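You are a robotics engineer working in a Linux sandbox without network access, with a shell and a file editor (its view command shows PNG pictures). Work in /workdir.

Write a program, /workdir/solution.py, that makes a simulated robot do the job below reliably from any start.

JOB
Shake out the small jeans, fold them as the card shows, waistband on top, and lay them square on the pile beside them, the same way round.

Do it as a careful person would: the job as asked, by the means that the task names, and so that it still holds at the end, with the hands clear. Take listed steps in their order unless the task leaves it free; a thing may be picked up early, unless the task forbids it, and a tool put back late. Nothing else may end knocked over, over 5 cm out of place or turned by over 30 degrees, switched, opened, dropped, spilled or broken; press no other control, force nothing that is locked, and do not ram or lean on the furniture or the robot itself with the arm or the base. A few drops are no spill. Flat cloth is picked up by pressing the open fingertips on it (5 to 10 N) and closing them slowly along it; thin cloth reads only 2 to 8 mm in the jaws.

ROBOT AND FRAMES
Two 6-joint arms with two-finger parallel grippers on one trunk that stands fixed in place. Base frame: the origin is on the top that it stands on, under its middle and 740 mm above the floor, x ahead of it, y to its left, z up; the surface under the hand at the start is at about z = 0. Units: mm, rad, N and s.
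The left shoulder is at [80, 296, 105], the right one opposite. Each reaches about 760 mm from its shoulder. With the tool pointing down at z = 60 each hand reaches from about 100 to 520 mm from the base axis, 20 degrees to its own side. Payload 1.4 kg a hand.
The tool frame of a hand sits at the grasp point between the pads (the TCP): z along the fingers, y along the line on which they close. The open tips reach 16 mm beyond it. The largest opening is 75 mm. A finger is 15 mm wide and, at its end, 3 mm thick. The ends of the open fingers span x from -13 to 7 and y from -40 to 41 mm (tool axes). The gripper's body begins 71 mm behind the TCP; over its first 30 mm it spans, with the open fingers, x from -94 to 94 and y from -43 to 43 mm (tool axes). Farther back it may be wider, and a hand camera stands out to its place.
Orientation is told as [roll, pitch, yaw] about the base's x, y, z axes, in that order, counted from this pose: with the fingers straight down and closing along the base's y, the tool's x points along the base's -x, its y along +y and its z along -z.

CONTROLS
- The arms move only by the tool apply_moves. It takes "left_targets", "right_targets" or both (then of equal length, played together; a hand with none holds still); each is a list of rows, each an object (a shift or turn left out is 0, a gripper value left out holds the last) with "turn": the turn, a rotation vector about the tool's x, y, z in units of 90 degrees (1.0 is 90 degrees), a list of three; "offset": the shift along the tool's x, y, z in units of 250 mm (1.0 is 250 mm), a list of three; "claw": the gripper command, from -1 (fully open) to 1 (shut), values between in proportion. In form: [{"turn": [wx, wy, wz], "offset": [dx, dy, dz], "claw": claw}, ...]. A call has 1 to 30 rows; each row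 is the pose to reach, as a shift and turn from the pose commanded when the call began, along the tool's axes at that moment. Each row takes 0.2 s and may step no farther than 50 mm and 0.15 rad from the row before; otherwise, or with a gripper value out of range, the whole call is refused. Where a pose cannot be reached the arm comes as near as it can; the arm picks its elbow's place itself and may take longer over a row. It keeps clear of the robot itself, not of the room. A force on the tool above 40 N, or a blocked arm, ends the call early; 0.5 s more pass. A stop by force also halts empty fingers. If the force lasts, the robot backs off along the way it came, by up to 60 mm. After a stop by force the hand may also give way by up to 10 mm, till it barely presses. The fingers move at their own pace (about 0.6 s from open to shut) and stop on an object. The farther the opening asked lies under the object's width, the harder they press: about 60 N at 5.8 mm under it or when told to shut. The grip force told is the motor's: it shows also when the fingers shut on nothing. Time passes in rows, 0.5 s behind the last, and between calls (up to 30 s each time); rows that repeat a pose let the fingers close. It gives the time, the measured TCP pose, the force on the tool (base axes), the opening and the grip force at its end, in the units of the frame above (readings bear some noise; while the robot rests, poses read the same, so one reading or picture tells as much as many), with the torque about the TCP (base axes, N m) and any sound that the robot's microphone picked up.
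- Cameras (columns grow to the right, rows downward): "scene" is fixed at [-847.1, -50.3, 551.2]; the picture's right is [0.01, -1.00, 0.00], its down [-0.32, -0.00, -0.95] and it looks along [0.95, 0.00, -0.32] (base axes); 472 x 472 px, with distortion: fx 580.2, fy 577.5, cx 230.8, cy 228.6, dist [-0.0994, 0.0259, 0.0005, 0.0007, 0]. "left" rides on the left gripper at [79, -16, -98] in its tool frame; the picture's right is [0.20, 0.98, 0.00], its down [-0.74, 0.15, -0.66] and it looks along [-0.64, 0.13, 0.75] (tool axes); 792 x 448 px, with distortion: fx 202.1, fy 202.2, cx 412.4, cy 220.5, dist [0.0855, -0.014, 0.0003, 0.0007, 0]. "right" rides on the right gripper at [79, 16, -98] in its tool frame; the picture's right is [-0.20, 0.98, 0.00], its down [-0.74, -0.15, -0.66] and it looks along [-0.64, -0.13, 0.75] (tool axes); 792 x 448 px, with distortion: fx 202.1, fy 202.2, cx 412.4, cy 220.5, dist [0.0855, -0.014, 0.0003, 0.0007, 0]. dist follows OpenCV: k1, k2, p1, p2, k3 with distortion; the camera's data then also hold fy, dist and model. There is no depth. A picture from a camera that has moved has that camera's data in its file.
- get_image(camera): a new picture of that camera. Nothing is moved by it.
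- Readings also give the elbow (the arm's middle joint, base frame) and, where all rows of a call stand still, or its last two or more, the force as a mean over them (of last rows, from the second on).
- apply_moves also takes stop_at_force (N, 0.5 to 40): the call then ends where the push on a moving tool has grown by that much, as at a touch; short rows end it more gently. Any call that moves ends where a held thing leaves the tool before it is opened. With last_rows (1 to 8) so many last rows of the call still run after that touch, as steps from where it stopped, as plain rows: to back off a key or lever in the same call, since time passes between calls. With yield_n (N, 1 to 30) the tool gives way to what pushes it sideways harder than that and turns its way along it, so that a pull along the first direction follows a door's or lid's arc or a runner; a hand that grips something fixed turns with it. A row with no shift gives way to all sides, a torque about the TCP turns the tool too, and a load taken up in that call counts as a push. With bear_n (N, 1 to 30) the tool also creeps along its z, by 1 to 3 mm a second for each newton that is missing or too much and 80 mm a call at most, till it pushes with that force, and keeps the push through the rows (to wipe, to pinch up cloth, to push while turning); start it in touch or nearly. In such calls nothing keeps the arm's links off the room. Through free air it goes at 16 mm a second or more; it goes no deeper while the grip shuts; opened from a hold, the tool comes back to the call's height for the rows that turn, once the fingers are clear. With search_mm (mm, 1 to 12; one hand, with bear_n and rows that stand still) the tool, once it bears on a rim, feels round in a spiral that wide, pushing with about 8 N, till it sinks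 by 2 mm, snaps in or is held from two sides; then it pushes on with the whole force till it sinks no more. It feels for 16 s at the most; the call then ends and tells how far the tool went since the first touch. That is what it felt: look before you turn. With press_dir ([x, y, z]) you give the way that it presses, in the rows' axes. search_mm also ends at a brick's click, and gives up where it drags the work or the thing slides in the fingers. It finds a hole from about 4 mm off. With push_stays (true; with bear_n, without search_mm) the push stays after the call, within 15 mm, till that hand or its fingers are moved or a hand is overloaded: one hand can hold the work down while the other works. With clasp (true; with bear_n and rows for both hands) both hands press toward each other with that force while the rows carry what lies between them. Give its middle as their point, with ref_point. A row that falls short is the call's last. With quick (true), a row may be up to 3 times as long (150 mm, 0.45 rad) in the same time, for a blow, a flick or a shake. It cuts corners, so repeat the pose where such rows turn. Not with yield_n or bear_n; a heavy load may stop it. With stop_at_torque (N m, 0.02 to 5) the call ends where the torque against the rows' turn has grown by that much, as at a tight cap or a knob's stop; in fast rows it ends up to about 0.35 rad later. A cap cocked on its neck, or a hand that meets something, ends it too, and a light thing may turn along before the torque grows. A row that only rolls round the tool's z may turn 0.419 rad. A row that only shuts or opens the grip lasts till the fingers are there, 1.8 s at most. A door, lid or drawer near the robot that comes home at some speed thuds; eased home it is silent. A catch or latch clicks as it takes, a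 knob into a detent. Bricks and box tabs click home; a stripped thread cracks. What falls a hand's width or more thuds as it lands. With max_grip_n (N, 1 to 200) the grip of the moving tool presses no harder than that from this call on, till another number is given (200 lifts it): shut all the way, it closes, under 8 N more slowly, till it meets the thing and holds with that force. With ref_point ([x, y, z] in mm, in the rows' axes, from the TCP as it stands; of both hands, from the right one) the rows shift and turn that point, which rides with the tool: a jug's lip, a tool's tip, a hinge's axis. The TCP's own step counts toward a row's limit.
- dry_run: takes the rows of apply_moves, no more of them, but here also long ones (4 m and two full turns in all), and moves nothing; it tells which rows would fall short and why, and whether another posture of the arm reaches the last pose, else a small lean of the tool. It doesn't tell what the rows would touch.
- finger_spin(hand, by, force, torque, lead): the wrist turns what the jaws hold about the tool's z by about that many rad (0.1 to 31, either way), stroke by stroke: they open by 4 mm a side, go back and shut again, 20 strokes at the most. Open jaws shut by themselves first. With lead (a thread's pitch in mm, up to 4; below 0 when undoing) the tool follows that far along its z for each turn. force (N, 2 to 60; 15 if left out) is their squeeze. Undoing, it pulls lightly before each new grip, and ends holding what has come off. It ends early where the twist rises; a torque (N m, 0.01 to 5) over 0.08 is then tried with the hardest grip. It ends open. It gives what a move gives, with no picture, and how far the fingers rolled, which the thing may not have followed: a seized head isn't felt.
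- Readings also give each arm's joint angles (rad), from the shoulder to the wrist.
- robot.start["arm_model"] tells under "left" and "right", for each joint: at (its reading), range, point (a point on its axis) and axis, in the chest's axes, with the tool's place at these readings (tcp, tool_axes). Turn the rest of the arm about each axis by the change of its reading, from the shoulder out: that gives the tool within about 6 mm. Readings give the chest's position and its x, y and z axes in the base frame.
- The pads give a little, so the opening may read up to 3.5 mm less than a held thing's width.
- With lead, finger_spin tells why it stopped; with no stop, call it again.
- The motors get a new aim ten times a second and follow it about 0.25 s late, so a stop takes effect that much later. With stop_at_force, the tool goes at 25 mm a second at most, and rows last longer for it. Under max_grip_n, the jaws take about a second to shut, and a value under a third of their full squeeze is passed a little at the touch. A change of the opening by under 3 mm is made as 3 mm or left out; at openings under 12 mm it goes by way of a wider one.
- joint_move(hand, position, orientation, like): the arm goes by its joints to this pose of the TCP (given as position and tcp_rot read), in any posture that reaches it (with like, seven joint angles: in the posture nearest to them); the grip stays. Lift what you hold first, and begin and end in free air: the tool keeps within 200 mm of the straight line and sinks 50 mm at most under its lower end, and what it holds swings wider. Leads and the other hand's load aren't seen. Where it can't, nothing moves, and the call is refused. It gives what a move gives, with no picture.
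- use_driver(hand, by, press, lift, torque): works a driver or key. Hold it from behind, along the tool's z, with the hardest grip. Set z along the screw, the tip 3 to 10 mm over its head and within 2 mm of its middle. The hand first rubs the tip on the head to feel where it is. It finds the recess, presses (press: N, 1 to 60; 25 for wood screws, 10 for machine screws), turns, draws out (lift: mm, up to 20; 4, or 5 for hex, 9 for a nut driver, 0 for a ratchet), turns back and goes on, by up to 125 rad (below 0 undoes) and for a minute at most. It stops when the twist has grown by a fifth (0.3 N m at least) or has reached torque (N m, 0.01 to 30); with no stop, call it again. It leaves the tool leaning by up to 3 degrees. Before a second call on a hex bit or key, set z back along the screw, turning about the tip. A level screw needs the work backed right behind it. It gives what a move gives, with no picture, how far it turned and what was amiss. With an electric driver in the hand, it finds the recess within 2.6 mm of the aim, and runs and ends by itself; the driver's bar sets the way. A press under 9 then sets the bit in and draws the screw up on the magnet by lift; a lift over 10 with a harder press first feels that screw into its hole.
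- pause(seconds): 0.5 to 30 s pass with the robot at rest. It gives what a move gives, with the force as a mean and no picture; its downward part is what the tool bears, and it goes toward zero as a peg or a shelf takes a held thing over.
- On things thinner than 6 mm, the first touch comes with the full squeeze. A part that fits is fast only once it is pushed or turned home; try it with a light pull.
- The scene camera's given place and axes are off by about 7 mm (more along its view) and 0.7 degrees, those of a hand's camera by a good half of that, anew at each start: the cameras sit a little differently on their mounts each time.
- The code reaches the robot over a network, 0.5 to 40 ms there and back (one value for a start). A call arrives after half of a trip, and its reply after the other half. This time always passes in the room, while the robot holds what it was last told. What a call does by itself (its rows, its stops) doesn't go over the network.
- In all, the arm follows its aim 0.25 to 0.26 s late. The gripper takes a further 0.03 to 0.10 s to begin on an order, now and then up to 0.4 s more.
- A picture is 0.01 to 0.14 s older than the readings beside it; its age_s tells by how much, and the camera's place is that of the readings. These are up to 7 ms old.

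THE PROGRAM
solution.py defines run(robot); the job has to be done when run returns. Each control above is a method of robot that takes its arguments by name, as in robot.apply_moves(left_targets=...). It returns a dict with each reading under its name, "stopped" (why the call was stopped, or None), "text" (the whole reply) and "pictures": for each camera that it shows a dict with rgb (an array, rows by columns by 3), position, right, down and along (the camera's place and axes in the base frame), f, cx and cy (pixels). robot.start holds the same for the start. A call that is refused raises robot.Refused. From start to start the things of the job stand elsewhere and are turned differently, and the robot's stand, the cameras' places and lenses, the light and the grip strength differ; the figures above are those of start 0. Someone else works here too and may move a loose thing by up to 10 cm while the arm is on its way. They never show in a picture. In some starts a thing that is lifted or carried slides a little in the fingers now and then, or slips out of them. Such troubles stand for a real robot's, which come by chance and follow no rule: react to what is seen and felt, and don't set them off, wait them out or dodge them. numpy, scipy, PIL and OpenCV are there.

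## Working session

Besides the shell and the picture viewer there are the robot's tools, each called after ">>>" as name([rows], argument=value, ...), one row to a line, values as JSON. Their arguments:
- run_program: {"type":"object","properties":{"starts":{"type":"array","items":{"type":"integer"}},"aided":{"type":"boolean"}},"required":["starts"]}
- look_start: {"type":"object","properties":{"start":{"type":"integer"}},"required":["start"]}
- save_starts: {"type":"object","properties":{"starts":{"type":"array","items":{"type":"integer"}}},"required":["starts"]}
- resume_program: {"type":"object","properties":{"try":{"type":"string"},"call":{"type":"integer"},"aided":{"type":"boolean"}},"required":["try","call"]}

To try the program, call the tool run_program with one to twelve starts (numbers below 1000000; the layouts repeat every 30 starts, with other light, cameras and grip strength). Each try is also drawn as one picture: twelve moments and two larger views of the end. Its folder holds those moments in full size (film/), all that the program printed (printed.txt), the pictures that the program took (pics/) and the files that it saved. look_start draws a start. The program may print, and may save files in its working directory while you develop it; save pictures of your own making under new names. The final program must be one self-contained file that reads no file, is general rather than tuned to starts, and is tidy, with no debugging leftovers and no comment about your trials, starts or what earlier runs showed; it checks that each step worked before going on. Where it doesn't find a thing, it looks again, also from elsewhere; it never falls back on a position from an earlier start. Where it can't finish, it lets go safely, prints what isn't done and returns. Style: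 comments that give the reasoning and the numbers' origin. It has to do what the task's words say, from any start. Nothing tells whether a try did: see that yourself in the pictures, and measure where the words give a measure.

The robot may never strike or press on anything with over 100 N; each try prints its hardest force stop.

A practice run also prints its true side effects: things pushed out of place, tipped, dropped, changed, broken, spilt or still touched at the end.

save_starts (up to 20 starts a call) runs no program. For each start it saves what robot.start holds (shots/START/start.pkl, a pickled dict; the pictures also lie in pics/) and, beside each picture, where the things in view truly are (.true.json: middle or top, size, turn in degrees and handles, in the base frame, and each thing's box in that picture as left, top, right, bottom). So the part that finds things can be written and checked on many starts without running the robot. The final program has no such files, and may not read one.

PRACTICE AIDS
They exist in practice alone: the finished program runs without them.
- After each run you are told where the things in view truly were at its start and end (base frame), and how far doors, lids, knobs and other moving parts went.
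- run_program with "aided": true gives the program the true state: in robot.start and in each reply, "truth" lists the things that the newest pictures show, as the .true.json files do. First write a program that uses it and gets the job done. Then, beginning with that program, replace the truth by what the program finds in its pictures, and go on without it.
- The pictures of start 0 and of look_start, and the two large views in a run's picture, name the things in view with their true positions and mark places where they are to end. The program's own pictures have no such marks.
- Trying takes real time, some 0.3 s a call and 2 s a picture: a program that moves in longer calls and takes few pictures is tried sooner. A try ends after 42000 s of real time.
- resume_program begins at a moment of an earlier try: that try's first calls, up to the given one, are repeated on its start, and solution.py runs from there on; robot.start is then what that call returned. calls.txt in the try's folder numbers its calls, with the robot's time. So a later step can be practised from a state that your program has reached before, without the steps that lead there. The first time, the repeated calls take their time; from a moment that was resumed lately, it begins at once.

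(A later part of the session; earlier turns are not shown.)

```bash
cd /workdir; cat fin/g_steps.py
```

```text
# ------------------------------------------------------------------ step 1: looking round
# Postures (see Q_LOW) from which the cameras see the table from 40 cm up, well over the card. They differ in
# every wrist joint, as the calibration needs. The right hand's second one looks down on the table's right end.
RIGHT_VIEWS = [(-0.35, -0.4, 0, -0.22, -0.25, 1.9), (-0.67, 0.48, -0.82, -0.52, -0.63, 1.45),
               (0.19, -0.37, 0.19, -0.15, -0.62, 0.25), (0.5, -0.4, 0, -0.22, -0.25, 1.9)]
LEFT_VIEWS = [(-0.6, -0.4, 0, -0.22, 0.25, -1.9), (-1.15, -0.4, 0, -0.22, 0.25, -1.9),
              (-1.2, -0.37, 0.19, -0.15, 0.62, -0.25), (-1.25, -0.45, 0, -0.22, -0.25, 1.9)]
LEFT_RAISED = np.array([-0.05, -0.45, -0.2, -0.2, 0, -0.2])     # drawn in above its own base
LEFT_WATCHING = (-1.05, -0.57, -0.01, -0.29, 0.05, 2.0)         # beside the card, looking along its foot
LEFT_ASIDE = (-0.58, -0.66, 0.14, -0.34, -0.35, 1.95)           # 9 cm farther off, out of the hanging jeans' way


def leave_wall(left):
    """The left hand starts between the wall and the card's end: it backs out, wrist first, before it rises."""
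    out = left.reach(left.tip + TABLE.at(-80, -20, 20), wrist_angles(left.joints) - [0.15, 0, 0])
    try:
        left.follow([np.clip(out, Q_LOW, Q_HIGH), LEFT_RAISED])
    except Trouble:     # it brushed the wall
        left.follow([left.shifted(left.joints, TABLE.at(-30, -40, 20)), LEFT_RAISED])


def calibrated_views(arm, views, known=()):
    pics = [arm.first_picture]
    for nudge in (0.0, 0.1):
        for view in views:
            arm.go(np.array(view) + nudge * np.array([1, 0, -1, 0, 1, 0]))
            pics.append(arm.picture())
        fitted = calibrate(arm, pics, known)
        if fitted is not None:
            return fitted[1:]
    raise Trouble("the %s hand's camera could not be calibrated" % arm.side)


def survey(left, right):
    """Calibrate both hands and find the card and the pile. Returns the points of the heap."""
    room = right.room
    leave_wall(left)
    near = calibrated_views(right, RIGHT_VIEWS)
    right.go(RIGHT_VIEWS[0])
    pics = near + calibrated_views(left, LEFT_VIEWS, near)
    room.card = find_card(pics) or look_for(right, TABLE.area((150, 600), (250, 350), 130),
                                            lambda pic: find_card(pics + [pic]), "the card")
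    left.go(LEFT_WATCHING)

    def sort_out(pic):
        pieces = cloth_in(room, near + [pic])
        if len(pieces) > 1:
            place = pieces[0].mean(0)
            room.pile = find_pile(room, pic, place, pile_top(near, place))
        return max(pieces[1:], key=len) if room.pile else None

    heap = sort_out(near.pop(1))
    return look_for(right, TABLE.area((300, 800), (-150, 150), 0), sort_out, "the pile") if heap is None else heap


def watch(left):
    """A picture of the working place, from the left hand."""
    left.go(LEFT_WATCHING)
    return left.picture()


def look_at_jeans(arm, points, height, read):
    """A new chart of the jeans that were last seen at these points, their points now, and what read makes of both."""
    def find(pic):
        chart = Chart(pic, height)
        pieces = loose_cloth(arm.room, chart)
        found = read(chart, max(pieces, key=len)) if pieces else None
        return found and (chart, max(pieces, key=len), found)

    middle, long, wide = box(points)
    return look_for(arm, middle.area((-long / 2, long / 2), (-wide / 2, wide / 2), 10), find, "the pair of jeans")


# ------------------------------------------------------------------ step 2: shaking out
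def work_axes(room, needed=630):
    """The table's axes, shifted to the left if the pile leaves less than the needed stretch of x free."""
    return TABLE.moved(np.clip(TABLE.of(room.pile.middle.origin)[0] - room.pile.width / 2 - needed, -50, 0), 0)


def hanging(room, x, y, z, towards, rise, weights=(3, 1, 1), slack=6):
    """A knot for the hand that holds one corner of the band, with the jaws one over the other."""
    return Knot(work_axes(room).at(x, y, z), TABLE.pointing(towards, rise, 90), weights, slack)


NIP = 22                                # along the band from its corner: enough for a 15 mm finger, too little to pucker
ALOFT = (140, 85, 670, 95, 10, 2)       # by a corner, the jeans hang 625 mm long, and the arm sags 25 mm


def peel(arm, heap):
    """One leg lies folded across the waistband: take it by its tip and lay it back, away from the band.

    Returns where the band's corner should then lie. The distances are those of jeans dropped in this way.
    """
    for _ in range(3):
        chart, heap, axes = look_at_jeans(arm, heap, 8.0, lambda chart, points: heap_axes(points))
        tip = Frame(outermost(heap[axes.of(heap)[0] < 60], axes.moved(0, 0, -66).x, 6), axes.angle)
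        # The leg unfolds at 110 degrees, but the arm's base may stand there. 255 mm out it is still slack.
        ends = [axes.moved(25, 10, 110 + off).at(255, 0) for off in sorted(range(-60, 61, 3), key=abs)]
        over, end = axes.at(42, 18), max(ends, key=lambda place: min(length(place - arm.base), 178))
        swing = np.clip(np.degrees(bearing(end - arm.base) - bearing(over - arm.base)), -70, 70)
        back = [Knot(place + z * UP, axes.closing(k * swing), (0.6, 0.1, 0.2), slack) for place, z, k, slack in
                ((over, 300, 0, 10), ((over + end) / 2, 220, 0.5, 15), (end, 85, 1, 10), (end, 150, 1, 15))]
        way = pinch(arm, Grip(tip.moved(-40, 53), 6, FULL_OPEN, 0, 0, FULL_OPEN, 7, np.eye(3)), chart, back)
        if way:
            arm.follow(way[:-1], 40)
            let_go(arm, way[-1:], 50, 45)
            return axes.moved(-22, -80, -10)
    raise Trouble("the upper leg could not be gripped")


def take_corner(arm, corner):
    """Nip the waistband's free corner, where it is folded at the side seam, and hang the jeans from it."""
    def find(pic):
        chart = Chart(pic, 8.0)
        found = find_corner(nearest(loose_cloth(room, chart), corner.origin), corner, (15, 85), 15, 35)
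        return found and (chart, found)

    room = arm.room
    aloft = hanging(room, *ALOFT)
    for bite in (NIP, NIP + 3, NIP + 6):       # a deeper bite holds more surely, but puckers the band
        chart, corner = look_for(arm, corner.area((-40, 180), (-30, 90), 5), find, "the waistband")
        turn = np.degrees(corner.angle - TABLE.angle)
        up = [hanging(room, *work_axes(room).of(corner.origin + k * (aloft.tip - corner.origin)), z, towards, rise, 0.4, 11)
              for k, z, towards, rise in ((0.25, 178, turn, -65), (0.65, 455, (turn + 95) / 2, -15))]
        way = pinch(arm, Grip(corner.moved(bite, 14, 180), 4, bite + 24, 1.5, 15, 5.6, 6, HALF_TURN), chart, up + [aloft])
        if way:
            return arm.follow(way)
    raise Trouble("the waistband could not be gripped")


# ------------------------------------------------------------------ step 3: leg on leg
# Two ways to lay the waist out, as knots (see hanging). The jeans are drawn along the table till the band's lower corner,
# 200 mm under the hand, meets it; the hand then draws the band towards the robot, so that this corner trails out flat.
LAYS = [[(220, 115, 480, 110, -10), (380, 130, 350, 110, -45), (520, 130, 235, 120, -70), (505, 20, 170, 120, -70),
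         (480, -80, 110, 105, -60), (470, -170, 35, 90, -50)],
        [(200, 105, 480, 60, -10), (350, 120, 340, 50, -50), (480, 135, 200, 60, -80), (430, 40, 150, 70, -75),
         (420, -70, 110, 80, -60), (470, -170, 35, 90, -50)]]
BACK_ALOFT = [(430, -20, 250, 90, -50, 0.5, 10), (300, 60, 480, 85, -10, 0.5, 10), ALOFT]


def free_corner(room, pic):
    """The band's far corner after a lay, unless it is tucked under: then the outline is blunt there."""
    axes = work_axes(room)
    points = nearest(loose_cloth(room, Chart(pic, 9.0)), axes.at(350, 0))
    points = points[abs(axes.of(points)[0] - 460) < 130]
    if len(points):
        corner = outermost(points, axes.moved(0, 0, 45).x, 2)
        return corner if opening_angle(points, corner) < 118 else None


def spread(arm, lay):
    """Shake the jeans and lay their waist out flat, keeping hold. Returns the place of the band's other corner."""
    room = arm.room
    shake(arm)
    way = arm.plan([hanging(room, *k, 0.5, 11) for k in lay[:2]] + [hanging(room, *k) for k in lay[2:-1]]
                   + [hanging(room, *lay[-1], (10, 2, 2), 3)])
    arm.follow(way[:3], 38)
    arm.follow(way[3:], 32)
    check_hold(arm)
    return free_corner(room, watch(arm.other))


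def side_seam(room, pic, guess):
    """The band's lower corner in a picture from just above it, as axes: x down the side seam, y along the band."""
    chart = Chart(pic, 8.0)
    points = Chart.POINTS[ndimage.binary_opening((chart.blue > 0.14) & (chart.light > 0.2), iterations=2) & off_pile(room, chart)]
    near = points[length(points - guess.origin) < 55]
    if len(near) < 30:
        return guess
    guess = Frame(outermost(near, guess.moved(0, 0, -135).x, 3), guess.angle)
    seam = find_corner(points, guess, (8, 50), 12, 22)
    return seam if seam and abs(seam.angle - guess.angle) < 0.5 else guess


PIN = (20, 20)          # the fingers go as far inside the lower corner as they have come to lie inside the held one
BOTH_HALVES = 3.5       # half of the band, two layers, reads 3 mm in the jaws; both halves read 4 or more


def join_corners(arm, corner):
    """Lay the held corner on the other one and grip both. Tells whether the jaws hold both.

    Let go, the fold would spring back. So one finger keeps it pinned while the other reaches past the lower corner.
    """
    # As the band is folded over, the lower corner rolls outward by some 25 mm: keep looking at it on the way.
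    start = arm.here.tip * [1, 1, 0]
    seam = Frame(corner + TABLE.at(0, 25), bearing(corner - start) + np.radians(85))
    for arc in (((0.15, 75, -25, (8, 0.3, 0.3), 5), (0.55, 105, 0, (8, 0.3, 0.3), 5)),
                ((0.8, 85, 0, (8, 0.3, 0.3), 4), (0.94, 55, 0, (20, 2, 2), 2)), ((0.98, 52, 0, (20, 2, 2), 2),)):
        spot = seam.moved(*PIN, -85)
        arm.follow(arm.plan([Knot(start + k * (spot.origin - start) + z * UP, TABLE.closing(95 - 20 * k, -tilt), *how)
                             for k, z, tilt, *how in arc]), 30)
        seam = side_seam(arm.room, arm.picture(), seam)
    grip = Grip(seam.moved(*PIN, -85), 8, 48, 6, 22, 11, 6, np.eye(3))
    wide = np.r_[np.arange(16, grip.opening - 3, 9.0), grip.opening]
    reach = [(w, jaws(grip, w - 3, tilt=tilt)) for w, tilt in zip(wide, np.linspace(-3, -9, len(wide)))]
    reach += [(grip.opening, jaws(grip, grip.opening, tilt=tilt)) for tilt in (0, None)]
    openings, knots = zip(*reach, *closing(grip))
    q = steer(arm, [jaws(grip, 4, tilt=0), *knots, *lifting(grip)], arm.aim)
    above = arm.shifted(q[0], 24 * UP)
    arm.play(arm.paced([above], 20) + [above])
    pressed = q[1:-2] + touch_down(arm, q[0], grip.force)
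    stroke(arm, pressed[:len(reach)], openings, grip.force)
    stroke(arm, pressed[len(reach):], openings[len(reach):], grip.force)
    arm.follow([q[-2:]])
    check_hold(arm)
    return arm.width > BOTH_HALVES


def holding(frame, x, y, z, towards, rise, roll=0, weights=(1, 3, 1), slack=3):
    """A knot for a hand that holds the halved band upright, with the jaws side by side."""
    return Knot(frame.at(x, y, z), frame.pointing(towards, rise, roll), weights, slack)


# Up between the pile and the card, then over to the mast, where the arm reaches highest (see holding). The fingers rise
# and turn as the band does when the weight comes to hang under its corner, so that the grip doesn't kink it.
HOIST = [(445, 130, 400, 75, -10, 0, 0.5, 12), (325, 135, 620, 95, 22, 0, 0.5, 10), (16, 150, 665, 140, 28)]


def hoist(arm):
    """Hang the jeans by the joined corners, so that leg falls on leg. Tells whether both corners stayed in the jaws."""
    arm.other.go(LEFT_ASIDE)
    # The hand first leans away from the pile, so that the wrist unwinds the right way round.
    away = Knot(arm.here.tip + TABLE.at(-30, -8, 100), TABLE.closing(85, -15) @ turn_about(1, np.radians(-27)), 0.5, 8)
    arm.follow(arm.plan([away] + [holding(TABLE, *k) for k in HOIST]))
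    check_hold(arm)
    return arm.width > BOTH_HALVES


def flat(frame, x, y, z, towards=90, rise=0, roll=0, weights=3, slack=3):
    """A knot for the hand that holds the band flat. The angles are the band's; the fingers cross it at 15 degrees."""
    return Knot(frame.at(x, y, z), frame.pointing(towards, rise, roll) @ turn_about(1, np.radians(-15)), weights, slack)


# Where the hands can face each other, before the mast: the origin is under the held corners, and x runs along the band.
MEETING, MEETING_HEIGHT = TABLE.moved(118, 118, 127), 305.0
# The way there bends to the right, so that the legs come to lie on the table instead of piling up under the hands.
TO_MEETING = [(30, 150, 600, 140, 20), (150, 140, 530, 140, 10), (250, 130, 400, 140, -5), (200, 120, 320, 155, -15)]
# (x, up, rise): the band slopes down at 45 degrees. The left fingers drop over it, shut, and swing it up till it is level.
LEFT_IN = [(70, 45, -15), (20, -8, -8), (16, -32, -5), (24, -57, -5), (45, -43, -28), (58, -21, -52)]
# (x, y, up, towards, roll): the open right fingers slide in under the left ones, off centre so as not to pleat the outer half.
RIGHT_IN = [(0, 0, 0, 5, -25), (14, 10, -28, 24, -10), (43, 10, -40, 24, -10), (43, 0, -40, 20, -12), (43, 0, -20, 5, -45)]
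# (x, y, up, rise): let go, the band's free end curls to one side. The left fingers start it off towards the mast.
LEFT_OUT = [(72, 14, -16, -55), (88, 32, -4, -58), (100, 30, 45, -58), (120, 0, 75, -48)]


def grip_flat(right, left):
    """Held by its very corner, the band droops and curls. The left hand holds it while the right one takes half of it."""
    band, z = MEETING, MEETING_HEIGHT
    right.follow(right.plan([holding(TABLE, *k, 0, 1, 8) for k in TO_MEETING] + [holding(band, 0, 0, z, 50, -15, 0, 8, 1)]))
    right.settle()
    way = plan(left, [holding(band, x, 0, z + up, 180, rise, 0, 60, 1) for x, up, rise in LEFT_IN])
    left.play(left.way_to(way[0][-1], FULL_OPEN))
    trim = left.settle()
    left.follow(way[1:4], 25, (trim, trim))
    left.squeeze(0)
    held = left.width > BOTH_HALVES
    if held:
        left.follow(way[4:], 25, (trim, trim))
        way = right.plan([flat(band, x, y, z + up, towards, 5, roll, 20, 1) for x, y, up, towards, roll in RIGHT_IN])
        right.follow(way[:1], 30)
        trim = right.settle(1)
        right.squeeze(FULL_OPEN)
        right.follow(way[1:4], 20, (trim, trim))
        right.squeeze(0)
        if right.width > 12:        # a finger is 15 mm wide: the jaws have caught one of the left hand's
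            right.play([(right.aim, 45), right.shifted(right.aim, -6 * band.x - 8 * UP)])
            right.squeeze(0)
    left.squeeze(20 if held else 45)
    left.follow(left.plan([holding(band, x, y, z + up, 180, rise, 0, 2, 2) for x, y, up, rise in LEFT_OUT]), 25)
    if held:
        right.follow(way[4:])
    left.go(LEFT_ASIDE)
    check_hold(right)
    return held


def halve(arm):
    """Fold the waist side seam on side seam; the hand ends up holding both halves of the band, flat."""
    for lay in 3 * LAYS:
        corner = spread(arm, lay)
        joined = corner is not None and join_corners(arm, corner)
        if joined and hoist(arm) and grip_flat(arm, arm.other):
            return
        arm.follow(arm.plan([hanging(arm.room, *k) for k in BACK_ALOFT[-1 if joined else 0:]]))
    raise Trouble("the corners of the waistband could not be joined")


# ------------------------------------------------------------------ step 4: the first fold of three
def lane_in(room):
    """Axes for drawing the jeans out: from beside the mast, past the card, to where the fold will lie, short of the pile."""
    axes = work_axes(room, 570)
    clear = -room.card.foot.of(axes.at(430, 0))[1]
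    middle = np.clip(clear - 88, 108, 150)
    start, band = axes.at(26, min(middle + 30, 150)), axes.at(300, middle)
    axes = Frame(start, bearing(band - start))
    return axes, min(axes.of(room.pile.middle.origin)[0] - room.pile.width / 2 - 75, 515)


# Knots over the lane: (share of its length, height, towards, rise, roll), see flat. The halved jeans hang 585 mm long.
RAISE = [(0.8, 400, 97, -10, -25, 0.5, 12), (0.5, 620, 97, 5, -45, 0.5, 10), (0, 650, 92, 9, -45, 10)]
# The hand first glides almost level, so that the hems trail instead of flipping over, and sinks as the legs lie down.
DRAG = [(0.01, 590, 92, 5, -45), (0.3, 555, 92, 3, -45), (0.4, 520, 92, 0, -40), (0.58, 450, 97, 0, -30),
        (0.8, 355, 97, 0, -20), (0.95, 260, 97, 0, -15), (1, 195, 97, 0, -15)]
# In the legs' axes: an arc that leaves the band 180 mm and the fold 410 mm from the hems, 230 mm apart as on the card.
FOLD_BACK = [(480, 92, 145, 90, 0, -20), (415, 102, 150, 90, -5, -35), (335, 118, 135, 90, -10, -57),
             (262, 130, 105, 90, -10, -82)]
# The band's free end hangs 70 mm under the fingers. Once it touches, they draw away sideways, or it would roll under.
LAY_BAND = [(238, 130, 77, 90, -12, -92), (236, 108, 54, 90, -16, -92), (237, 80, 41, 90, -22, -90), (237, 86, 28, 90, -32, -90)]
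PINCH_ROOM = 285        # a hand that leans 40 degrees clears its own base from this far ahead (the base frame's x)
KNEE = 112              # a leg's width there


def find_legs(room, pic, lane):
    """Axes along the legs from the hems' corner at the side seam; how wide the legs lie; whether the upper one is twisted."""
    chart = Chart(pic, 6.0)
    points = nearest(loose_cloth(room, chart), lane.at(200, -45))
    if not len(points):
        return None, np.inf, True
    legs, marks = lane, np.arange(70, 270, 10)      # the side seam is straight from the hem, which may curl, to the thigh
    for _ in range(2):
        legs = legs.moved(np.percentile(legs.of(points)[0], 0.2), 0)
        x, y = legs.of(points)
        slope, offset = np.polyfit(marks, [y[abs(x - mark) < 3].min(initial=y.max()) for mark in marks], 1)
        legs = legs.moved(0, offset, np.degrees(np.arctan(slope)))
    if abs(legs.angle - lane.angle) > 0.4:
        return None, np.inf, True
    x, y = legs.of(points)
    width = np.ptp(np.percentile(y[x < 200], [0.3, 99.7]))
    # A twist lays a crease across the leg. Its shade takes a third of the light or more; the denim's wash, a fifth.
    x, y = legs.of(Chart.POINTS)
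    light = ndimage.gaussian_filter(chart.light, 1.0)[(abs(x - 165) < 125) & (abs(y - KNEE / 2) < 30)]
    return legs, width, np.percentile(light, 2) < 0.73 * np.median(light)


def wanted_shift(room, legs):
    """How much nearer the card the legs should lie: the last pinch needs room before the arm's base."""
    needed = (PINCH_ROOM + 15 - legs.at(180, 80)[0]) / legs.y[0]
    x, y = room.card.foot.of(legs.at([0, 180, 400], [110, 160, 155]))       # the far edge, once the waist is laid back
    return min(max(needed, 0), -y[abs(x) < room.card.half].max(initial=-60))


def draw_out(arm):
    """Hang the halved jeans, shake them, and draw them out along the lane, hems first, till leg lies on leg."""
    def along_lane(path):
        return arm.plan([flat(lane, share * run, shift, z, towards + np.interp(share, (0.4, 1), (turns[0], 0)), *rest)
                         for share, z, towards, *rest in path])

    lane, run = lane_in(arm.room)
    turns = [0, 15, 30, -15, 15, 0, 0]      # unless the band is turned at the mast, a stray leg falls the same way again
    shift = np.clip(wanted_shift(arm.room, lane.moved(75, -85, -7)), 0, 45)      # the side seam trails 85 mm beside the hand
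    arm.follow(along_lane(RAISE[-1:]))
    for leeway in (0, 3, 8, 14, 24, 45):        # the waist is 50 mm wider than the legs and will cover that much
        shake(arm)
        way = along_lane(DRAG)
        trim = arm.settle(1)
        arm.follow(way, 36, (trim, 0.5 * trim))
        check_hold(arm)
        legs, width, twisted = find_legs(arm.room, watch(arm.other), lane)
        together = width < KNEE + 20 + leeway and (leeway > 40 or not twisted)
        if width < 175:         # wider than that, a leg has strayed and the side seam tells nothing
            before, shift = shift, np.clip(shift + wanted_shift(arm.room, legs), -25, 55)
            if together and abs(shift - before) < 16 + 2 * leeway:
                return legs, 0.5 * trim
        if not together:
            turns.pop(0)
        arm.other.go(LEFT_ASIDE)
        arm.follow(along_lane(RAISE))
    raise Trouble("the legs would not lie on each other")


def fold_waist_back(arm, legs, trim):
    """Lay the waist back over the legs and let go of it."""
    way = arm.plan([flat(legs, *k) for k in FOLD_BACK] + [flat(legs, *k, 3, 1.5) for k in LAY_BAND])
    arm.follow(way[:4], 32, (trim, 0.4 * trim))
    arm.follow(way[4:], 16, (0.4 * trim, 0.3 * trim))
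    check_hold(arm)
    let_go(arm, arm.plan(backing_off(arm.here)), 26)


# ------------------------------------------------------------------ step 5: the second fold, onto the pile
BITE = 38           # one finger presses this far inside the band's edge, the other on the legs before it
ALL_LAYERS = 9.5    # the halved band and a ridge of both legs read 10 to 13 mm in the jaws; with a part missing, 9 or less
# (x, share of the swing, height, tilt) from where the pinch is to end: the packet, 200 mm long under the fingers, sets
# its fold down at the pile's far end and is laid over in a quarter circle.
ONTO_PILE = [(-208, 1, 245, 25), (-205, 1, 188, 35), (-175, 0.85, 155, 40), (-115, 0.55, 122, 45), (-58, 0.3, 90, 50),
             (-18, 0.1, 55, 58), (0, 0, 22, 60)]


def over_pile(arm):
    """A picture from above the pile. The calibration has seen this posture, so it is truer than any other."""
    arm.play(arm.way_to(RIGHT_VIEWS[1], PEEK, 140.0))
    return arm.picture()


def look_at_pile(arm):
    def find(pic):
        return find_pile(arm.room, pic, pile.middle.origin, pile.top)

    pile = arm.room.pile
    return find(over_pile(arm)) or look_for(arm, pile.middle.area((-150, 150), (-125, 125), pile.top), find, "the pile")


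def lay_on_pile(arm, legs):
    """Pinch the band with the legs under it, and lay the packet on the pile, fold first; the hems tuck under."""
    room = arm.room
    pile = room.pile = look_at_pile(arm)
    points = legs.area((0, 420), (0, 170), 0)
    for bite in (BITE, BITE + 5, BITE + 10):
        chart, points, band = look_at_jeans(arm, points, 20.0, lambda chart, points: find_band(chart, points, legs.x))
        spot = band.moved(bite, 0, 180)
        # The hand must lean to reach the pile, but within 30 cm of the arm's base its camera would then meet that.
        leaning = np.interp(band.origin[0], (PINCH_ROOM - 30, PINCH_ROOM - 5), (20, 40))
        # The wrist gives 34 degrees over the pile; any other lean at the pinch swings the hanging fold sideways.
        lean, swing = turn_about(1, -np.radians(leaning)), 1.1 * (34 - leaning)
        # Let go, the pinched ridge slips back 16 mm and the leaning fingers leave it 10 mm aside.
        end = pile.middle.moved((band.of(points)[0].max() - bite) / 2 + 16, 10)
        turn = (np.degrees(end.angle - spot.angle) + 180) % 360 - 180
        knots = [Knot(spot.at(x, 0, z), spot.closing(k * turn, -tilt) @ lean, weights, 6) for x, z, k, tilt, weights in
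                 ((-47, 130, 0, 20, (1, 4, 1)), (-142, 225, 0.15, 0, (1, 4, 1)), (-222, 325, 0.5, 0, (0.3, 2, 0.3)))]
        knots += [Knot(end.at(x, k * swing, pile.top + 8 + z), end.closing(0, -tilt) @ lean,
                       *(((1, 4, 1), 2) if z > 60 else (3, 1.5))) for x, k, z, tilt in ONTO_PILE]
        way = pinch(arm, Grip(spot, 20, FULL_OPEN, 12, 15, 22, 9, lean), chart, knots + backing_off(knots[-1]), ALL_LAYERS)
        if way:
            arm.follow(way[:6], 32)
            check_hold(arm)
            trim = arm.settle(1)
            arm.follow(way[6:-3], 24, (trim, 0.3 * trim))
            return let_go(arm, way[-3:], 42, 25)
    raise Trouble("the folded jeans could not be gripped")


PATS = [(-35, -55), (-80, -45), (-80, 45), (30, -45), (60, 25), (98, 25)]       # in the pile's axes


def smooth_down(arm):
    """Pat down the fold, which stands open in a loop, and the band's ends, which the pinch has lifted."""
    pile = arm.room.pile
    turn = pile.middle.closing(0) @ turn_about(1, np.radians(-35))
    way = plan(arm, [Knot(pile.middle.at(x, y, pile.top + z), turn, 0.5, 1) for x, y in PATS for z in (85, 30, 85)])
    arm.play(arm.way_to(way[0][-1], 25, pile.top + 70))
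    for over, down, up in zip(way[::3], way[1::3], way[2::3]):
        arm.play(arm.paced([over]) + [over[-1], (over[-1] + down[-1]) / 2, down[-1]] + [arm.pressing(down[-1], 6)] * 3
                 + [down[-1], up[-1]])


def inspect(arm):
    """Check that the jeans lie square on the pile, the same way round, and nowhere over its edges."""
    room, pile = arm.room, arm.room.pile
    pic = over_pile(arm)
    grown = find_pile(room, pic, pile.middle.origin, pile.top + 30)
    if not grown or grown.middle.x @ pile.middle.x < np.cos(np.radians(10)):       # 10 degrees are 25 mm at a corner
        raise Trouble("the jeans don't lie like the others")
    denim = Chart(pic, pile.top + 8).denim & Chart(pic, pile.top + 45).denim       # its underside and its top, as in find_pile
    x, y = pile.middle.of(nearest(patches(room, denim), pile.middle.origin))
    over = np.percentile(np.maximum(abs(x) - pile.length / 2, abs(y) - pile.width / 2), 99.9) if len(x) else np.inf
    if over > 15:
        raise Trouble("the jeans stick out from the pile by %.0f mm" % over)


# ------------------------------------------------------------------ the job
def give_up(left, right):
    """Lower what the right hand holds to the table, let go, and draw both hands clear."""
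    def put_down():
        if right.opening < 1 and right.width > 1.2 and right.tip[2] > 130:
            right.follow(right.plan([Knot(TABLE.at(400, 110, 90), TABLE.pointing(60, -60), 0.2, 15)]), 30)

    for step in (lambda: left.squeeze(45), lambda: left.go(LEFT_ASIDE), put_down, lambda: right.squeeze(45),
                 lambda: right.follow(right.plan(backing_off(right.here))), lambda: right.go(RIGHT_VIEWS[0])):
        try:
            step()
        except (Trouble, right.robot.Refused) as trouble:
            print("While letting go:", trouble)


def run(robot):
    room = Room()
    left, right = Arm(robot, room, "left"), Arm(robot, room, "right")
    left.other, right.other = right, left
    to_do = ["shaken out", "folded", "laid square on the pile"]
    try:
        take_corner(right, peel(right, survey(left, right)))
        to_do.pop(0)
        halve(right)
        legs, trim = draw_out(right)
        fold_waist_back(right, legs, trim)
        lay_on_pile(right, legs)
        to_do.pop(0)
        smooth_down(right)
        inspect(right)
    except (Trouble, robot.Refused) as trouble:
        print("Not done: the jeans are not %s; %s." % (", nor ".join(to_do), trouble))
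        give_up(left, right)
```

```bash
cd /workdir; cat fin/a_arms.py fin/b_plan.py
```

```text
"""Shake out the small jeans, fold them leg on leg and in three, and lay them on their pile.

The right hand does the work and the left hand's camera watches. Gravity does the smoothing:
  1. Look round, calibrate both hands on the table's mottling, find the card, the pile and the heap.
  2. Turn back the leg that covers the waistband, take the band's corner, hang the jeans and shake them.
  3. Lay them so that the band's other corner lies free, bring the held one onto it, grip both and hang them
     leg on leg. The left hand holds the band for a moment, so that the right one can take it flat.
  4. Draw the jeans out on the table and lay the waist back over the legs.
  5. Pinch the band and the legs under it, lift, and lay the packet on the pile; the hems fold under. Pat it flat.
Lengths are in mm, forces in N, and angles in rad unless a name or comment says degrees.
"""
import re
from collections import namedtuple

import cv2
import numpy as np
from scipy import ndimage
from scipy.linalg import block_diag
from scipy.optimize import least_squares
from scipy.spatial.transform import Rotation


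class Trouble(Exception):
    """A step can't go on."""


# ------------------------------------------------------------------ geometry
UP = np.array([0.0, 0.0, 1.0])
TOOL_DOWN = np.diag([-1.0, 1.0, -1.0])
HALF_TURN = np.diag([-1.0, -1.0, 1.0])      # the jaws grip the same when rolled by half a turn


def turn_about(axis, angle):
    """Rotation matrices about a base axis (0, 1, 2) for an array of angles."""
    angle = np.asarray(angle, float)
    i, j = (axis + 1) % 3, (axis + 2) % 3
    R = np.zeros(angle.shape + (3, 3))
    R[..., axis, axis] = 1.0
    R[..., i, i] = R[..., j, j] = np.cos(angle)
    R[..., j, i] = np.sin(angle)
    R[..., i, j] = -R[..., j, i]
    return R


def rpy(roll, pitch, yaw):
    return turn_about(2, yaw) @ turn_about(1, pitch) @ turn_about(0, roll) @ TOOL_DOWN


def rotvec(R):
    return Rotation.from_matrix(R).as_rotvec()


def rotmat(v):
    return Rotation.from_rotvec(v).as_matrix()


def length(v):
    return np.linalg.norm(v, axis=-1)


def bearing(v):
    return float(np.arctan2(v[1], v[0]))


class Frame:
    """Level axes with their origin on the table: x along a bearing, y to its left. Its methods take degrees."""

    def __init__(self, origin, angle):
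        self.origin, self.angle = np.array([origin[0], origin[1], 0.0]), angle
        self.x, self.y, _ = turn_about(2, angle).T

    def at(self, x, y, z=0.0):
        return self.origin + np.stack(np.broadcast_arrays(x, y, z), -1) @ np.array([self.x, self.y, UP])

    def of(self, points):
        offset = np.asarray(points)[..., :2] - self.origin[:2]
        return offset @ self.x[:2], offset @ self.y[:2]

    def moved(self, x, y, turn=0.0):
        return Frame(self.at(x, y), self.angle + np.radians(turn))

    def area(self, xs, ys, z):
        """Nine points that span a level rectangle."""
        return self.at(*np.meshgrid(np.linspace(*xs, 3), np.linspace(*ys, 3)), z).reshape(-1, 3)

    def closing(self, along, tilt=0.0):
        """The tool's turn when it closes along this bearing, the fingers tilted from straight down towards it."""
        return rpy(np.radians(tilt), 0.0, self.angle + np.radians(along - 90))

    def pointing(self, towards, rise, roll=0.0):
        """The tool's turn when it points along this bearing and rises from level; unrolled, its camera is below."""
        return rpy(0.0, -np.radians(90 + rise), self.angle + np.radians(towards)) @ turn_about(2, np.radians(roll))


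# The robot is bolted on askew: the table runs 45 degrees to its right, and y points at the wall behind it.
TABLE = Frame((0.0, 0.0), -np.pi / 4)

# ------------------------------------------------------------------ the arms' geometry
# Lengths are read off robot.start["arm_model"]. Joint angles are counted here from the posture "upper arm
# upright, tool straight down", with the same signs for both arms: turn, shoulder, elbow, pitch, side, roll.
SHOULDER_OUT, SHOULDER_UP, UPPER_ARM, WRIST_DROP = 20.0, 105.0, 264.0, 74.0
FOREARM = np.array([245.0, 0.0, 60.0])
WRIST_TO_TCP = np.array([44.0, 0.0, 166.3])
TIP, FULL_OPEN = 16.0, 75.0         # the fingertips lie TIP beyond the TCP
# The joints' ranges, less 0.06 rad, and less what would stretch the elbow or bring two wrist axes into line.
Q_LOW = np.array([-2.5, -1.47, -1.0, -3.04, -1.3, -2.0])
Q_HIGH = np.array([2.5, 2.0, 1.42, -0.09, 1.3, 2.0])


def wrist_angles(q):
    """The hand's pitch and its two other wrist angles."""
    return np.stack([q[..., 1] + q[..., 2] + q[..., 3], q[..., 4], q[..., 5]], -1)


class Linkage:
    """Where the parts of one arm are at given joint angles; all methods take arrays of postures."""

    def __init__(self, side):
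        self.side, self.sign = side, 1.0 if side == "right" else -1.0
        self.base = np.array([60.0, -300.0 * self.sign, 0.0])
        # What the motors' readings miss, found by calibrate(): an angle for each joint, a shift of the
        # whole arm, and how the camera sits off its told place (three shifts, three turns).
        self.bias, self.shift, self.mount = np.zeros(6), np.zeros(3), np.zeros(6)

    def chain(self, q):
        """Shoulder, elbow, knuckle and wrist points, the wrist link's axes, and the tool's pose."""
        q = np.asarray(q, float) + self.bias
        Ra = turn_about(2, q[..., 0])
        shoulder = self.base + self.shift + Ra @ np.array([SHOULDER_OUT, 0, SHOULDER_UP])
        elbow = shoulder + Ra @ turn_about(1, q[..., 1]) @ (UPPER_ARM * UP)
        knuckle = elbow + Ra @ turn_about(1, q[..., 1] + q[..., 2]) @ FOREARM
        Rw = Ra @ turn_about(1, q[..., 1] + q[..., 2] + q[..., 3])
        wrist = knuckle - Rw @ (WRIST_DROP * UP)
        R = Rw @ turn_about(0, -q[..., 4]) @ turn_about(2, -q[..., 5]) @ TOOL_DOWN
        return shoulder, elbow, knuckle, wrist, Rw, wrist + R @ WRIST_TO_TCP, R

    def pose_at(self, q):
        return self.chain(q)[5:]

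    def reading_at(self, q):
        """The tool's pose as the robot itself reckons it."""
        p, R = self.pose_at(q - self.bias)
        return p - self.shift, R

    def tip_at(self, q):
        p, R = self.pose_at(q)
        return p + TIP * R[..., 2]

    def camera_on(self, p, R):
        """Place and axes (rows: right, down, along) of the hand's camera, from the mount's nominal figures."""
        s = self.sign
        axes = np.array([[-0.202 * s, 0.979, 0.0], [-0.738, -0.152 * s, -0.657], [-0.644, -0.133 * s, 0.754]])
        return p + R @ np.array([79.0, 16.0 * s, -98.0]), axes @ np.swapaxes(R, -1, -2)

    def reach(self, tip, wrist):
        """Joint angles that put the fingertips at a place, given the wrist angles."""
        wrist = wrist + wrist_angles(self.bias)
        Rw = turn_about(1, wrist[..., 0])
        R = Rw @ turn_about(0, -wrist[..., 1]) @ turn_about(2, -wrist[..., 2]) @ TOOL_DOWN
        hand = R @ (WRIST_TO_TCP + TIP * UP) - Rw @ (WRIST_DROP * UP)
        t = tip - self.base - self.shift
        ahead = np.sqrt(np.maximum(t[..., 0] ** 2 + t[..., 1] ** 2 - hand[..., 1] ** 2, 1.0))
        turn = np.arctan2(t[..., 1], t[..., 0]) - np.arctan2(hand[..., 1], ahead)
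        r, z = ahead - hand[..., 0] - SHOULDER_OUT, t[..., 2] - hand[..., 2] - SHOULDER_UP
        a, b, d = UPPER_ARM, length(FOREARM), np.hypot(r, z)
        shoulder = np.arctan2(r, z) - np.arccos(np.clip((a * a + d * d - b * b) / (2 * a * d), -1, 1))
        elbow = np.arctan2(FOREARM[2], FOREARM[0]) + np.arcsin(np.clip((a * a + b * b - d * d) / (2 * a * b), -1, 1))
        pitch = wrist[..., 0] - shoulder - elbow
        return np.stack([turn, shoulder, elbow, pitch, wrist[..., 1], wrist[..., 2]], -1) - self.bias

    def shifted(self, q, by):
        return np.clip(self.reach(self.tip_at(q) + by, wrist_angles(q)), Q_LOW, Q_HIGH)

    def balls_at(self, q, opening=FULL_OPEN):
        """The arm as balls (centres, radii): 0-3 fingers, 4-10 gripper, 11-12 camera, 13-15 wrist, then links."""
        shoulder, elbow, knuckle, wrist, Rw, p, R = self.chain(q)
        h, s = opening / 2, self.sign
        hand = np.array([[-3, h + 2, 10, 6], [-3, -h - 2, 10, 6], [-10, h + 7, -25, 15], [-10, -h - 7, -25, 15],
                         [-18, h + 11, -62, 20], [-18, -h - 11, -62, 20], [-68, h + 11, -66, 17],
                         [-68, -h - 11, -66, 17], [-44, 30, -88, 34], [-44, -30, -88, 34], [-44, 0, -130, 33],
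                         [88, 16 * s, -104, 22], [30, 10 * s, -115, 14]])
        heel = elbow + turn_about(2, q[..., 0]) @ turn_about(1, q[..., 1] + q[..., 2]) @ (FOREARM * UP)
        links = [wrist, wrist + Rw @ np.array([52.0, 0, 0]), knuckle]
        links += [knuckle + (heel - knuckle) * k for k in (0.25, 0.5, 0.75, 1.0)]
        links += [elbow + (shoulder - elbow) * k for k in (0.0, 0.25, 0.5, 0.75, 1.0)]
        links.append(np.broadcast_to(self.base + 40 * UP, shoulder.shape))
        centres = np.concatenate([p[..., None, :] + hand[:, :3] @ np.swapaxes(R, -1, -2), np.stack(links, -2)], -2)
        return centres, np.r_[hand[:, 3], 36, 40, 42, 32, 32, 34, 42, 48, 38, 33, 33, 44, 40]


# ------------------------------------------------------------------ keeping clear
# The robot's own mast and bases, the wall and the card's shape, as the pictures show them.
MAST_FOOT, MAST_AXIS = 52.0, np.array([-0.34, 0.0, 0.94])       # radius of its foot; it leans back
BASE_BOX = np.array([45.0, 110.0, 85.0])                        # half extents of the space round an arm's base
LINK_MARGIN = np.r_[np.zeros(16), np.full(10, 35.0)]            # the robot keeps links this much farther apart
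WALL = 480.0
CARD_HALF, CARD_DEPTH, CARD_TOP, CARD_LEAN = 210.0, 195.0, 265.0, np.radians(32)
FOLDED_LENGTH, FOLDED_WIDTH = 230.0, 160.0                      # as printed on the card

Card = namedtuple("Card", "foot half")                          # foot: x along its lower edge, from the middle
Pile = namedtuple("Pile", "middle length width top")            # middle: x towards the waistbands


class Room:
    """What the arms must keep off."""

    def __init__(self):
        # Until the card is found, all the back of the table counts as taken.
        self.card, self.pile = Card(TABLE.moved(380, 160), 340.0), None

    def card_gap(self, p):
        (x, y), z = self.card.foot.of(p), p[..., 2]
        face = np.max([z * np.sin(CARD_LEAN) - y * np.cos(CARD_LEAN), y - CARD_DEPTH, z - CARD_TOP], 0)
        return np.hypot(np.maximum(face, 0), np.maximum(abs(x) - self.card.half, 0))

    def pile_gap(self, p):
        x, y = self.pile.middle.of(p)
        outside = np.stack([abs(x) - self.pile.length / 2, abs(y) - self.pile.width / 2, p[..., 2] - self.pile.top], -1)
        return length(np.maximum(outside, 0))

    def clearance(self, arm, q, opening, floor=None):
        """Least gap round an arm. Without a floor to stay above, the fingers may meet the table and the pile."""
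        balls, radii = arm.balls_at(q, opening)

        def apart(part, centres, sizes):
            far = length(balls[..., part, None, :] - centres[..., None, :, :])
            return (far - sizes).min(-1) - radii[part]

        first = 4 if floor is None else 0
        free, outer, hand = slice(first, 16), slice(first, 20), slice(0, 13)
        on_mast = 40 * UP + np.maximum(balls @ MAST_AXIS - 40, 0)[..., None] * MAST_AXIS
        outward = turn_about(2, q[..., 0])[..., 0]
        others, sizes = arm.other.balls
        gaps = [balls[..., free, 2] - radii[free] - (floor or 0.0),
                self.card_gap(balls) - radii - 12,                                  # its place is known to about 10 mm
                WALL - TABLE.of(balls)[1] - radii,
                # The robot judges by its readings, which may be 15 mm off the true place.
                length(balls - on_mast) - np.where(balls[..., 2] < 90 + radii, MAST_FOOT, 28) - radii - 18,
                length(np.maximum(abs(balls[..., hand, :] - arm.base) - BASE_BOX, 0)) - radii[hand],
                apart(hand, balls[..., 20:, :], radii[20:]),                        # hand and upper arm
                apart(slice(11, 12), balls[..., 16:19, :], radii[16:19]),           # camera and forearm
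                apart(outer, others, sizes + LINK_MARGIN) - LINK_MARGIN[outer] - 8,
                # With the wrist near the axis of the arm's base, a small step of the tool would swing the whole arm.
                ((balls[..., 13, :] - arm.base) * outward).sum(-1, keepdims=True) - 75]
        if self.pile is not None:
            gaps.append(self.pile_gap(balls[..., free, :]) - radii[free] - 15)
        return np.concatenate(gaps, -1).min(-1)


# ------------------------------------------------------------------ planning
WRIST_GRID = np.stack(np.meshgrid(np.arange(-2.6, 0.9, 0.22), np.linspace(-1.25, 1.25, 11),
                                  np.linspace(-1.95, 1.95, 17), indexing="ij"), -1)

# A point of a path. The wrist often can't give the turn that is wanted, so weights say how much each of the
# tool's three axes matters there, and slack how far the fingertips may stray.
Knot = namedtuple("Knot", "tip turn weights slack")


def steer(arm, knots, start=None):
    """Joint angles that take the fingertips through knots that lie close together.

    Dynamic programming over a grid of wrist angles finds the best way roughly; least squares then make it
    smooth and exact. Without a start, the arm may begin in any posture.
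    """
    n = len(knots)
    tips, turns, slack = (np.array([getattr(k, part) for k in knots], float) for part in ("tip", "turn", "slack"))
    weights = np.array([np.broadcast_to(k.weights, 3) for k in knots], float)

    def misfit(q, i, most=np.inf):
        p, R = arm.pose_at(q)
        gap = arm.room.clearance(arm, q, 12.0)
        askew = (R - turns[i]) * np.sqrt(np.minimum(weights[i], most))[..., None, :]
        crowded = np.stack([np.maximum(25 - gap, 0) / 30, np.maximum(7 - gap, 0) / 1.5], -1)    # 25 is good, 7 a must
        return np.concatenate([(p + TIP * R[..., 2] - tips[i]) / slack[i][..., None],
                               askew.reshape(q.shape[:-1] + (9,)), crowded], -1)

    total, back = 0.0 if start is None else 4 * ((WRIST_GRID - wrist_angles(start)) ** 2).sum(-1), []
    for i in range(n):
        back.append([])
        for axis in range(3 if i else 0):
            moves = np.stack([ndimage.shift(total, np.eye(3)[axis] * d, order=0, cval=1e9) + 0.2 * d * d
                              for d in range(-2, 3)])
            back[i].append(moves.argmin(0) - 2)
            total = moves.min(0)
        q = arm.reach(tips[i], WRIST_GRID)
        beyond = np.maximum(np.maximum(Q_LOW - q, q - Q_HIGH), 0).sum(-1)
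        near, cost = beyond < 0.4, 400 + 400 * beyond
        cost[near] = np.minimum((misfit(q[near], i, 12.0)[:, 3:] ** 2).sum(-1), 300) + 100 * beyond[near]
        total = total + cost
    cell, wrist = list(np.unravel_index(total.argmin(), total.shape)), []
    for steps in back[::-1]:
        wrist.insert(0, WRIST_GRID[tuple(cell)])
        for axis in reversed(range(len(steps))):
            cell[axis] -= steps[axis][tuple(cell)]
    rough = np.clip(arm.reach(tips, np.array(wrist)), Q_LOW + 1e-3, Q_HIGH - 1e-3)

    every = np.arange(n)
    links = 1.5 * np.kron(np.eye(n) - np.eye(n, k=-1), np.eye(6))[6 * (start is None):]
    anchor = np.zeros(len(links))
    if start is not None:
        anchor[:6] = 1.5 * start

    def jacobian(x):
        r = misfit(x.reshape(n, 6) + 1e-4 * np.eye(7, 6)[:, None], every)
        return np.vstack([block_diag(*np.moveaxis((r[:6] - r[6]) / 1e-4, 0, -1)), links])

    fit = least_squares(lambda x: np.r_[misfit(x.reshape(n, 6), every).ravel(), links @ x - anchor], rough.ravel(),
                        jacobian, bounds=(np.tile(Q_LOW, n), np.tile(Q_HIGH, n)), max_nfev=25, ftol=3e-3)
    return fit.x.reshape(n, 6)


def filled(knots):
    """For each knot, the points that lead up to it from the one before, 45 mm or 0.4 rad apart."""
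    legs = [knots[:1]]
    for a, b in zip(knots, knots[1:]):
        turn = rotvec(a.turn.T @ b.turn)
        n = max(1, round(max(length(b.tip - a.tip) / 45, length(turn) / 0.4)))
        legs.append([Knot(a.tip + (b.tip - a.tip) * k, a.turn @ rotmat(turn * k),
                          np.power(a.weights, 1 - k) * np.power(b.weights, k), a.slack + (b.slack - a.slack) * k)
                     for k in np.arange(1, n + 1) / n])
    return legs


def plan(arm, knots, start=None):
    """A way through knots: for each of them a leg, the postures that lead up to it."""
    legs = filled(knots)
    q = steer(arm, sum(legs, []), start)
    if arm.room.clearance(arm, q, 12.0).min() < -3:
        raise Trouble("there is no room for the arm")
    return np.split(q, np.cumsum([len(leg) for leg in legs])[:-1])


def free_way(arm, start, goal, floor):
    """Postures through which an arm gets from one posture to another in free air."""
    def gap(q):
        return arm.room.clearance(arm, q, FULL_OPEN, floor)

    def free(a, b):
        # 14 mm all round; where an end of the way has less, the arm must draw away from there.
        k = np.linspace(0, 1, 20)[:, None]
        q = a[..., None, :] * (1 - k) + b[..., None, :] * k
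        need = np.min([gap(end) - 0.5 + 25 * abs(q - end).max(-1) for end in (start, goal)], 0)
        return (gap(q) > np.minimum(need, 14.0)).all(-1)

    if free(start, goal):
        return [goal]
    rng = np.random.default_rng(0)
    for spread in (0.25, 0.4, 0.6, 0.6, 0.9, 0.9):
        via = np.clip(start + (goal - start) * rng.random((200, 1)) + rng.normal(0, spread, (200, 6)), Q_LOW, Q_HIGH)
        via = via[free(start, via)]
        via = via[free(via, goal)]
        if len(via):
            far = abs(via - start).max(1) + abs(via - goal).max(1) + 0.2 * abs(via - (start + goal) / 2).sum(1)
            return [via[far.argmin()], goal]
    raise Trouble("the %s arm has no free way" % arm.side)
```

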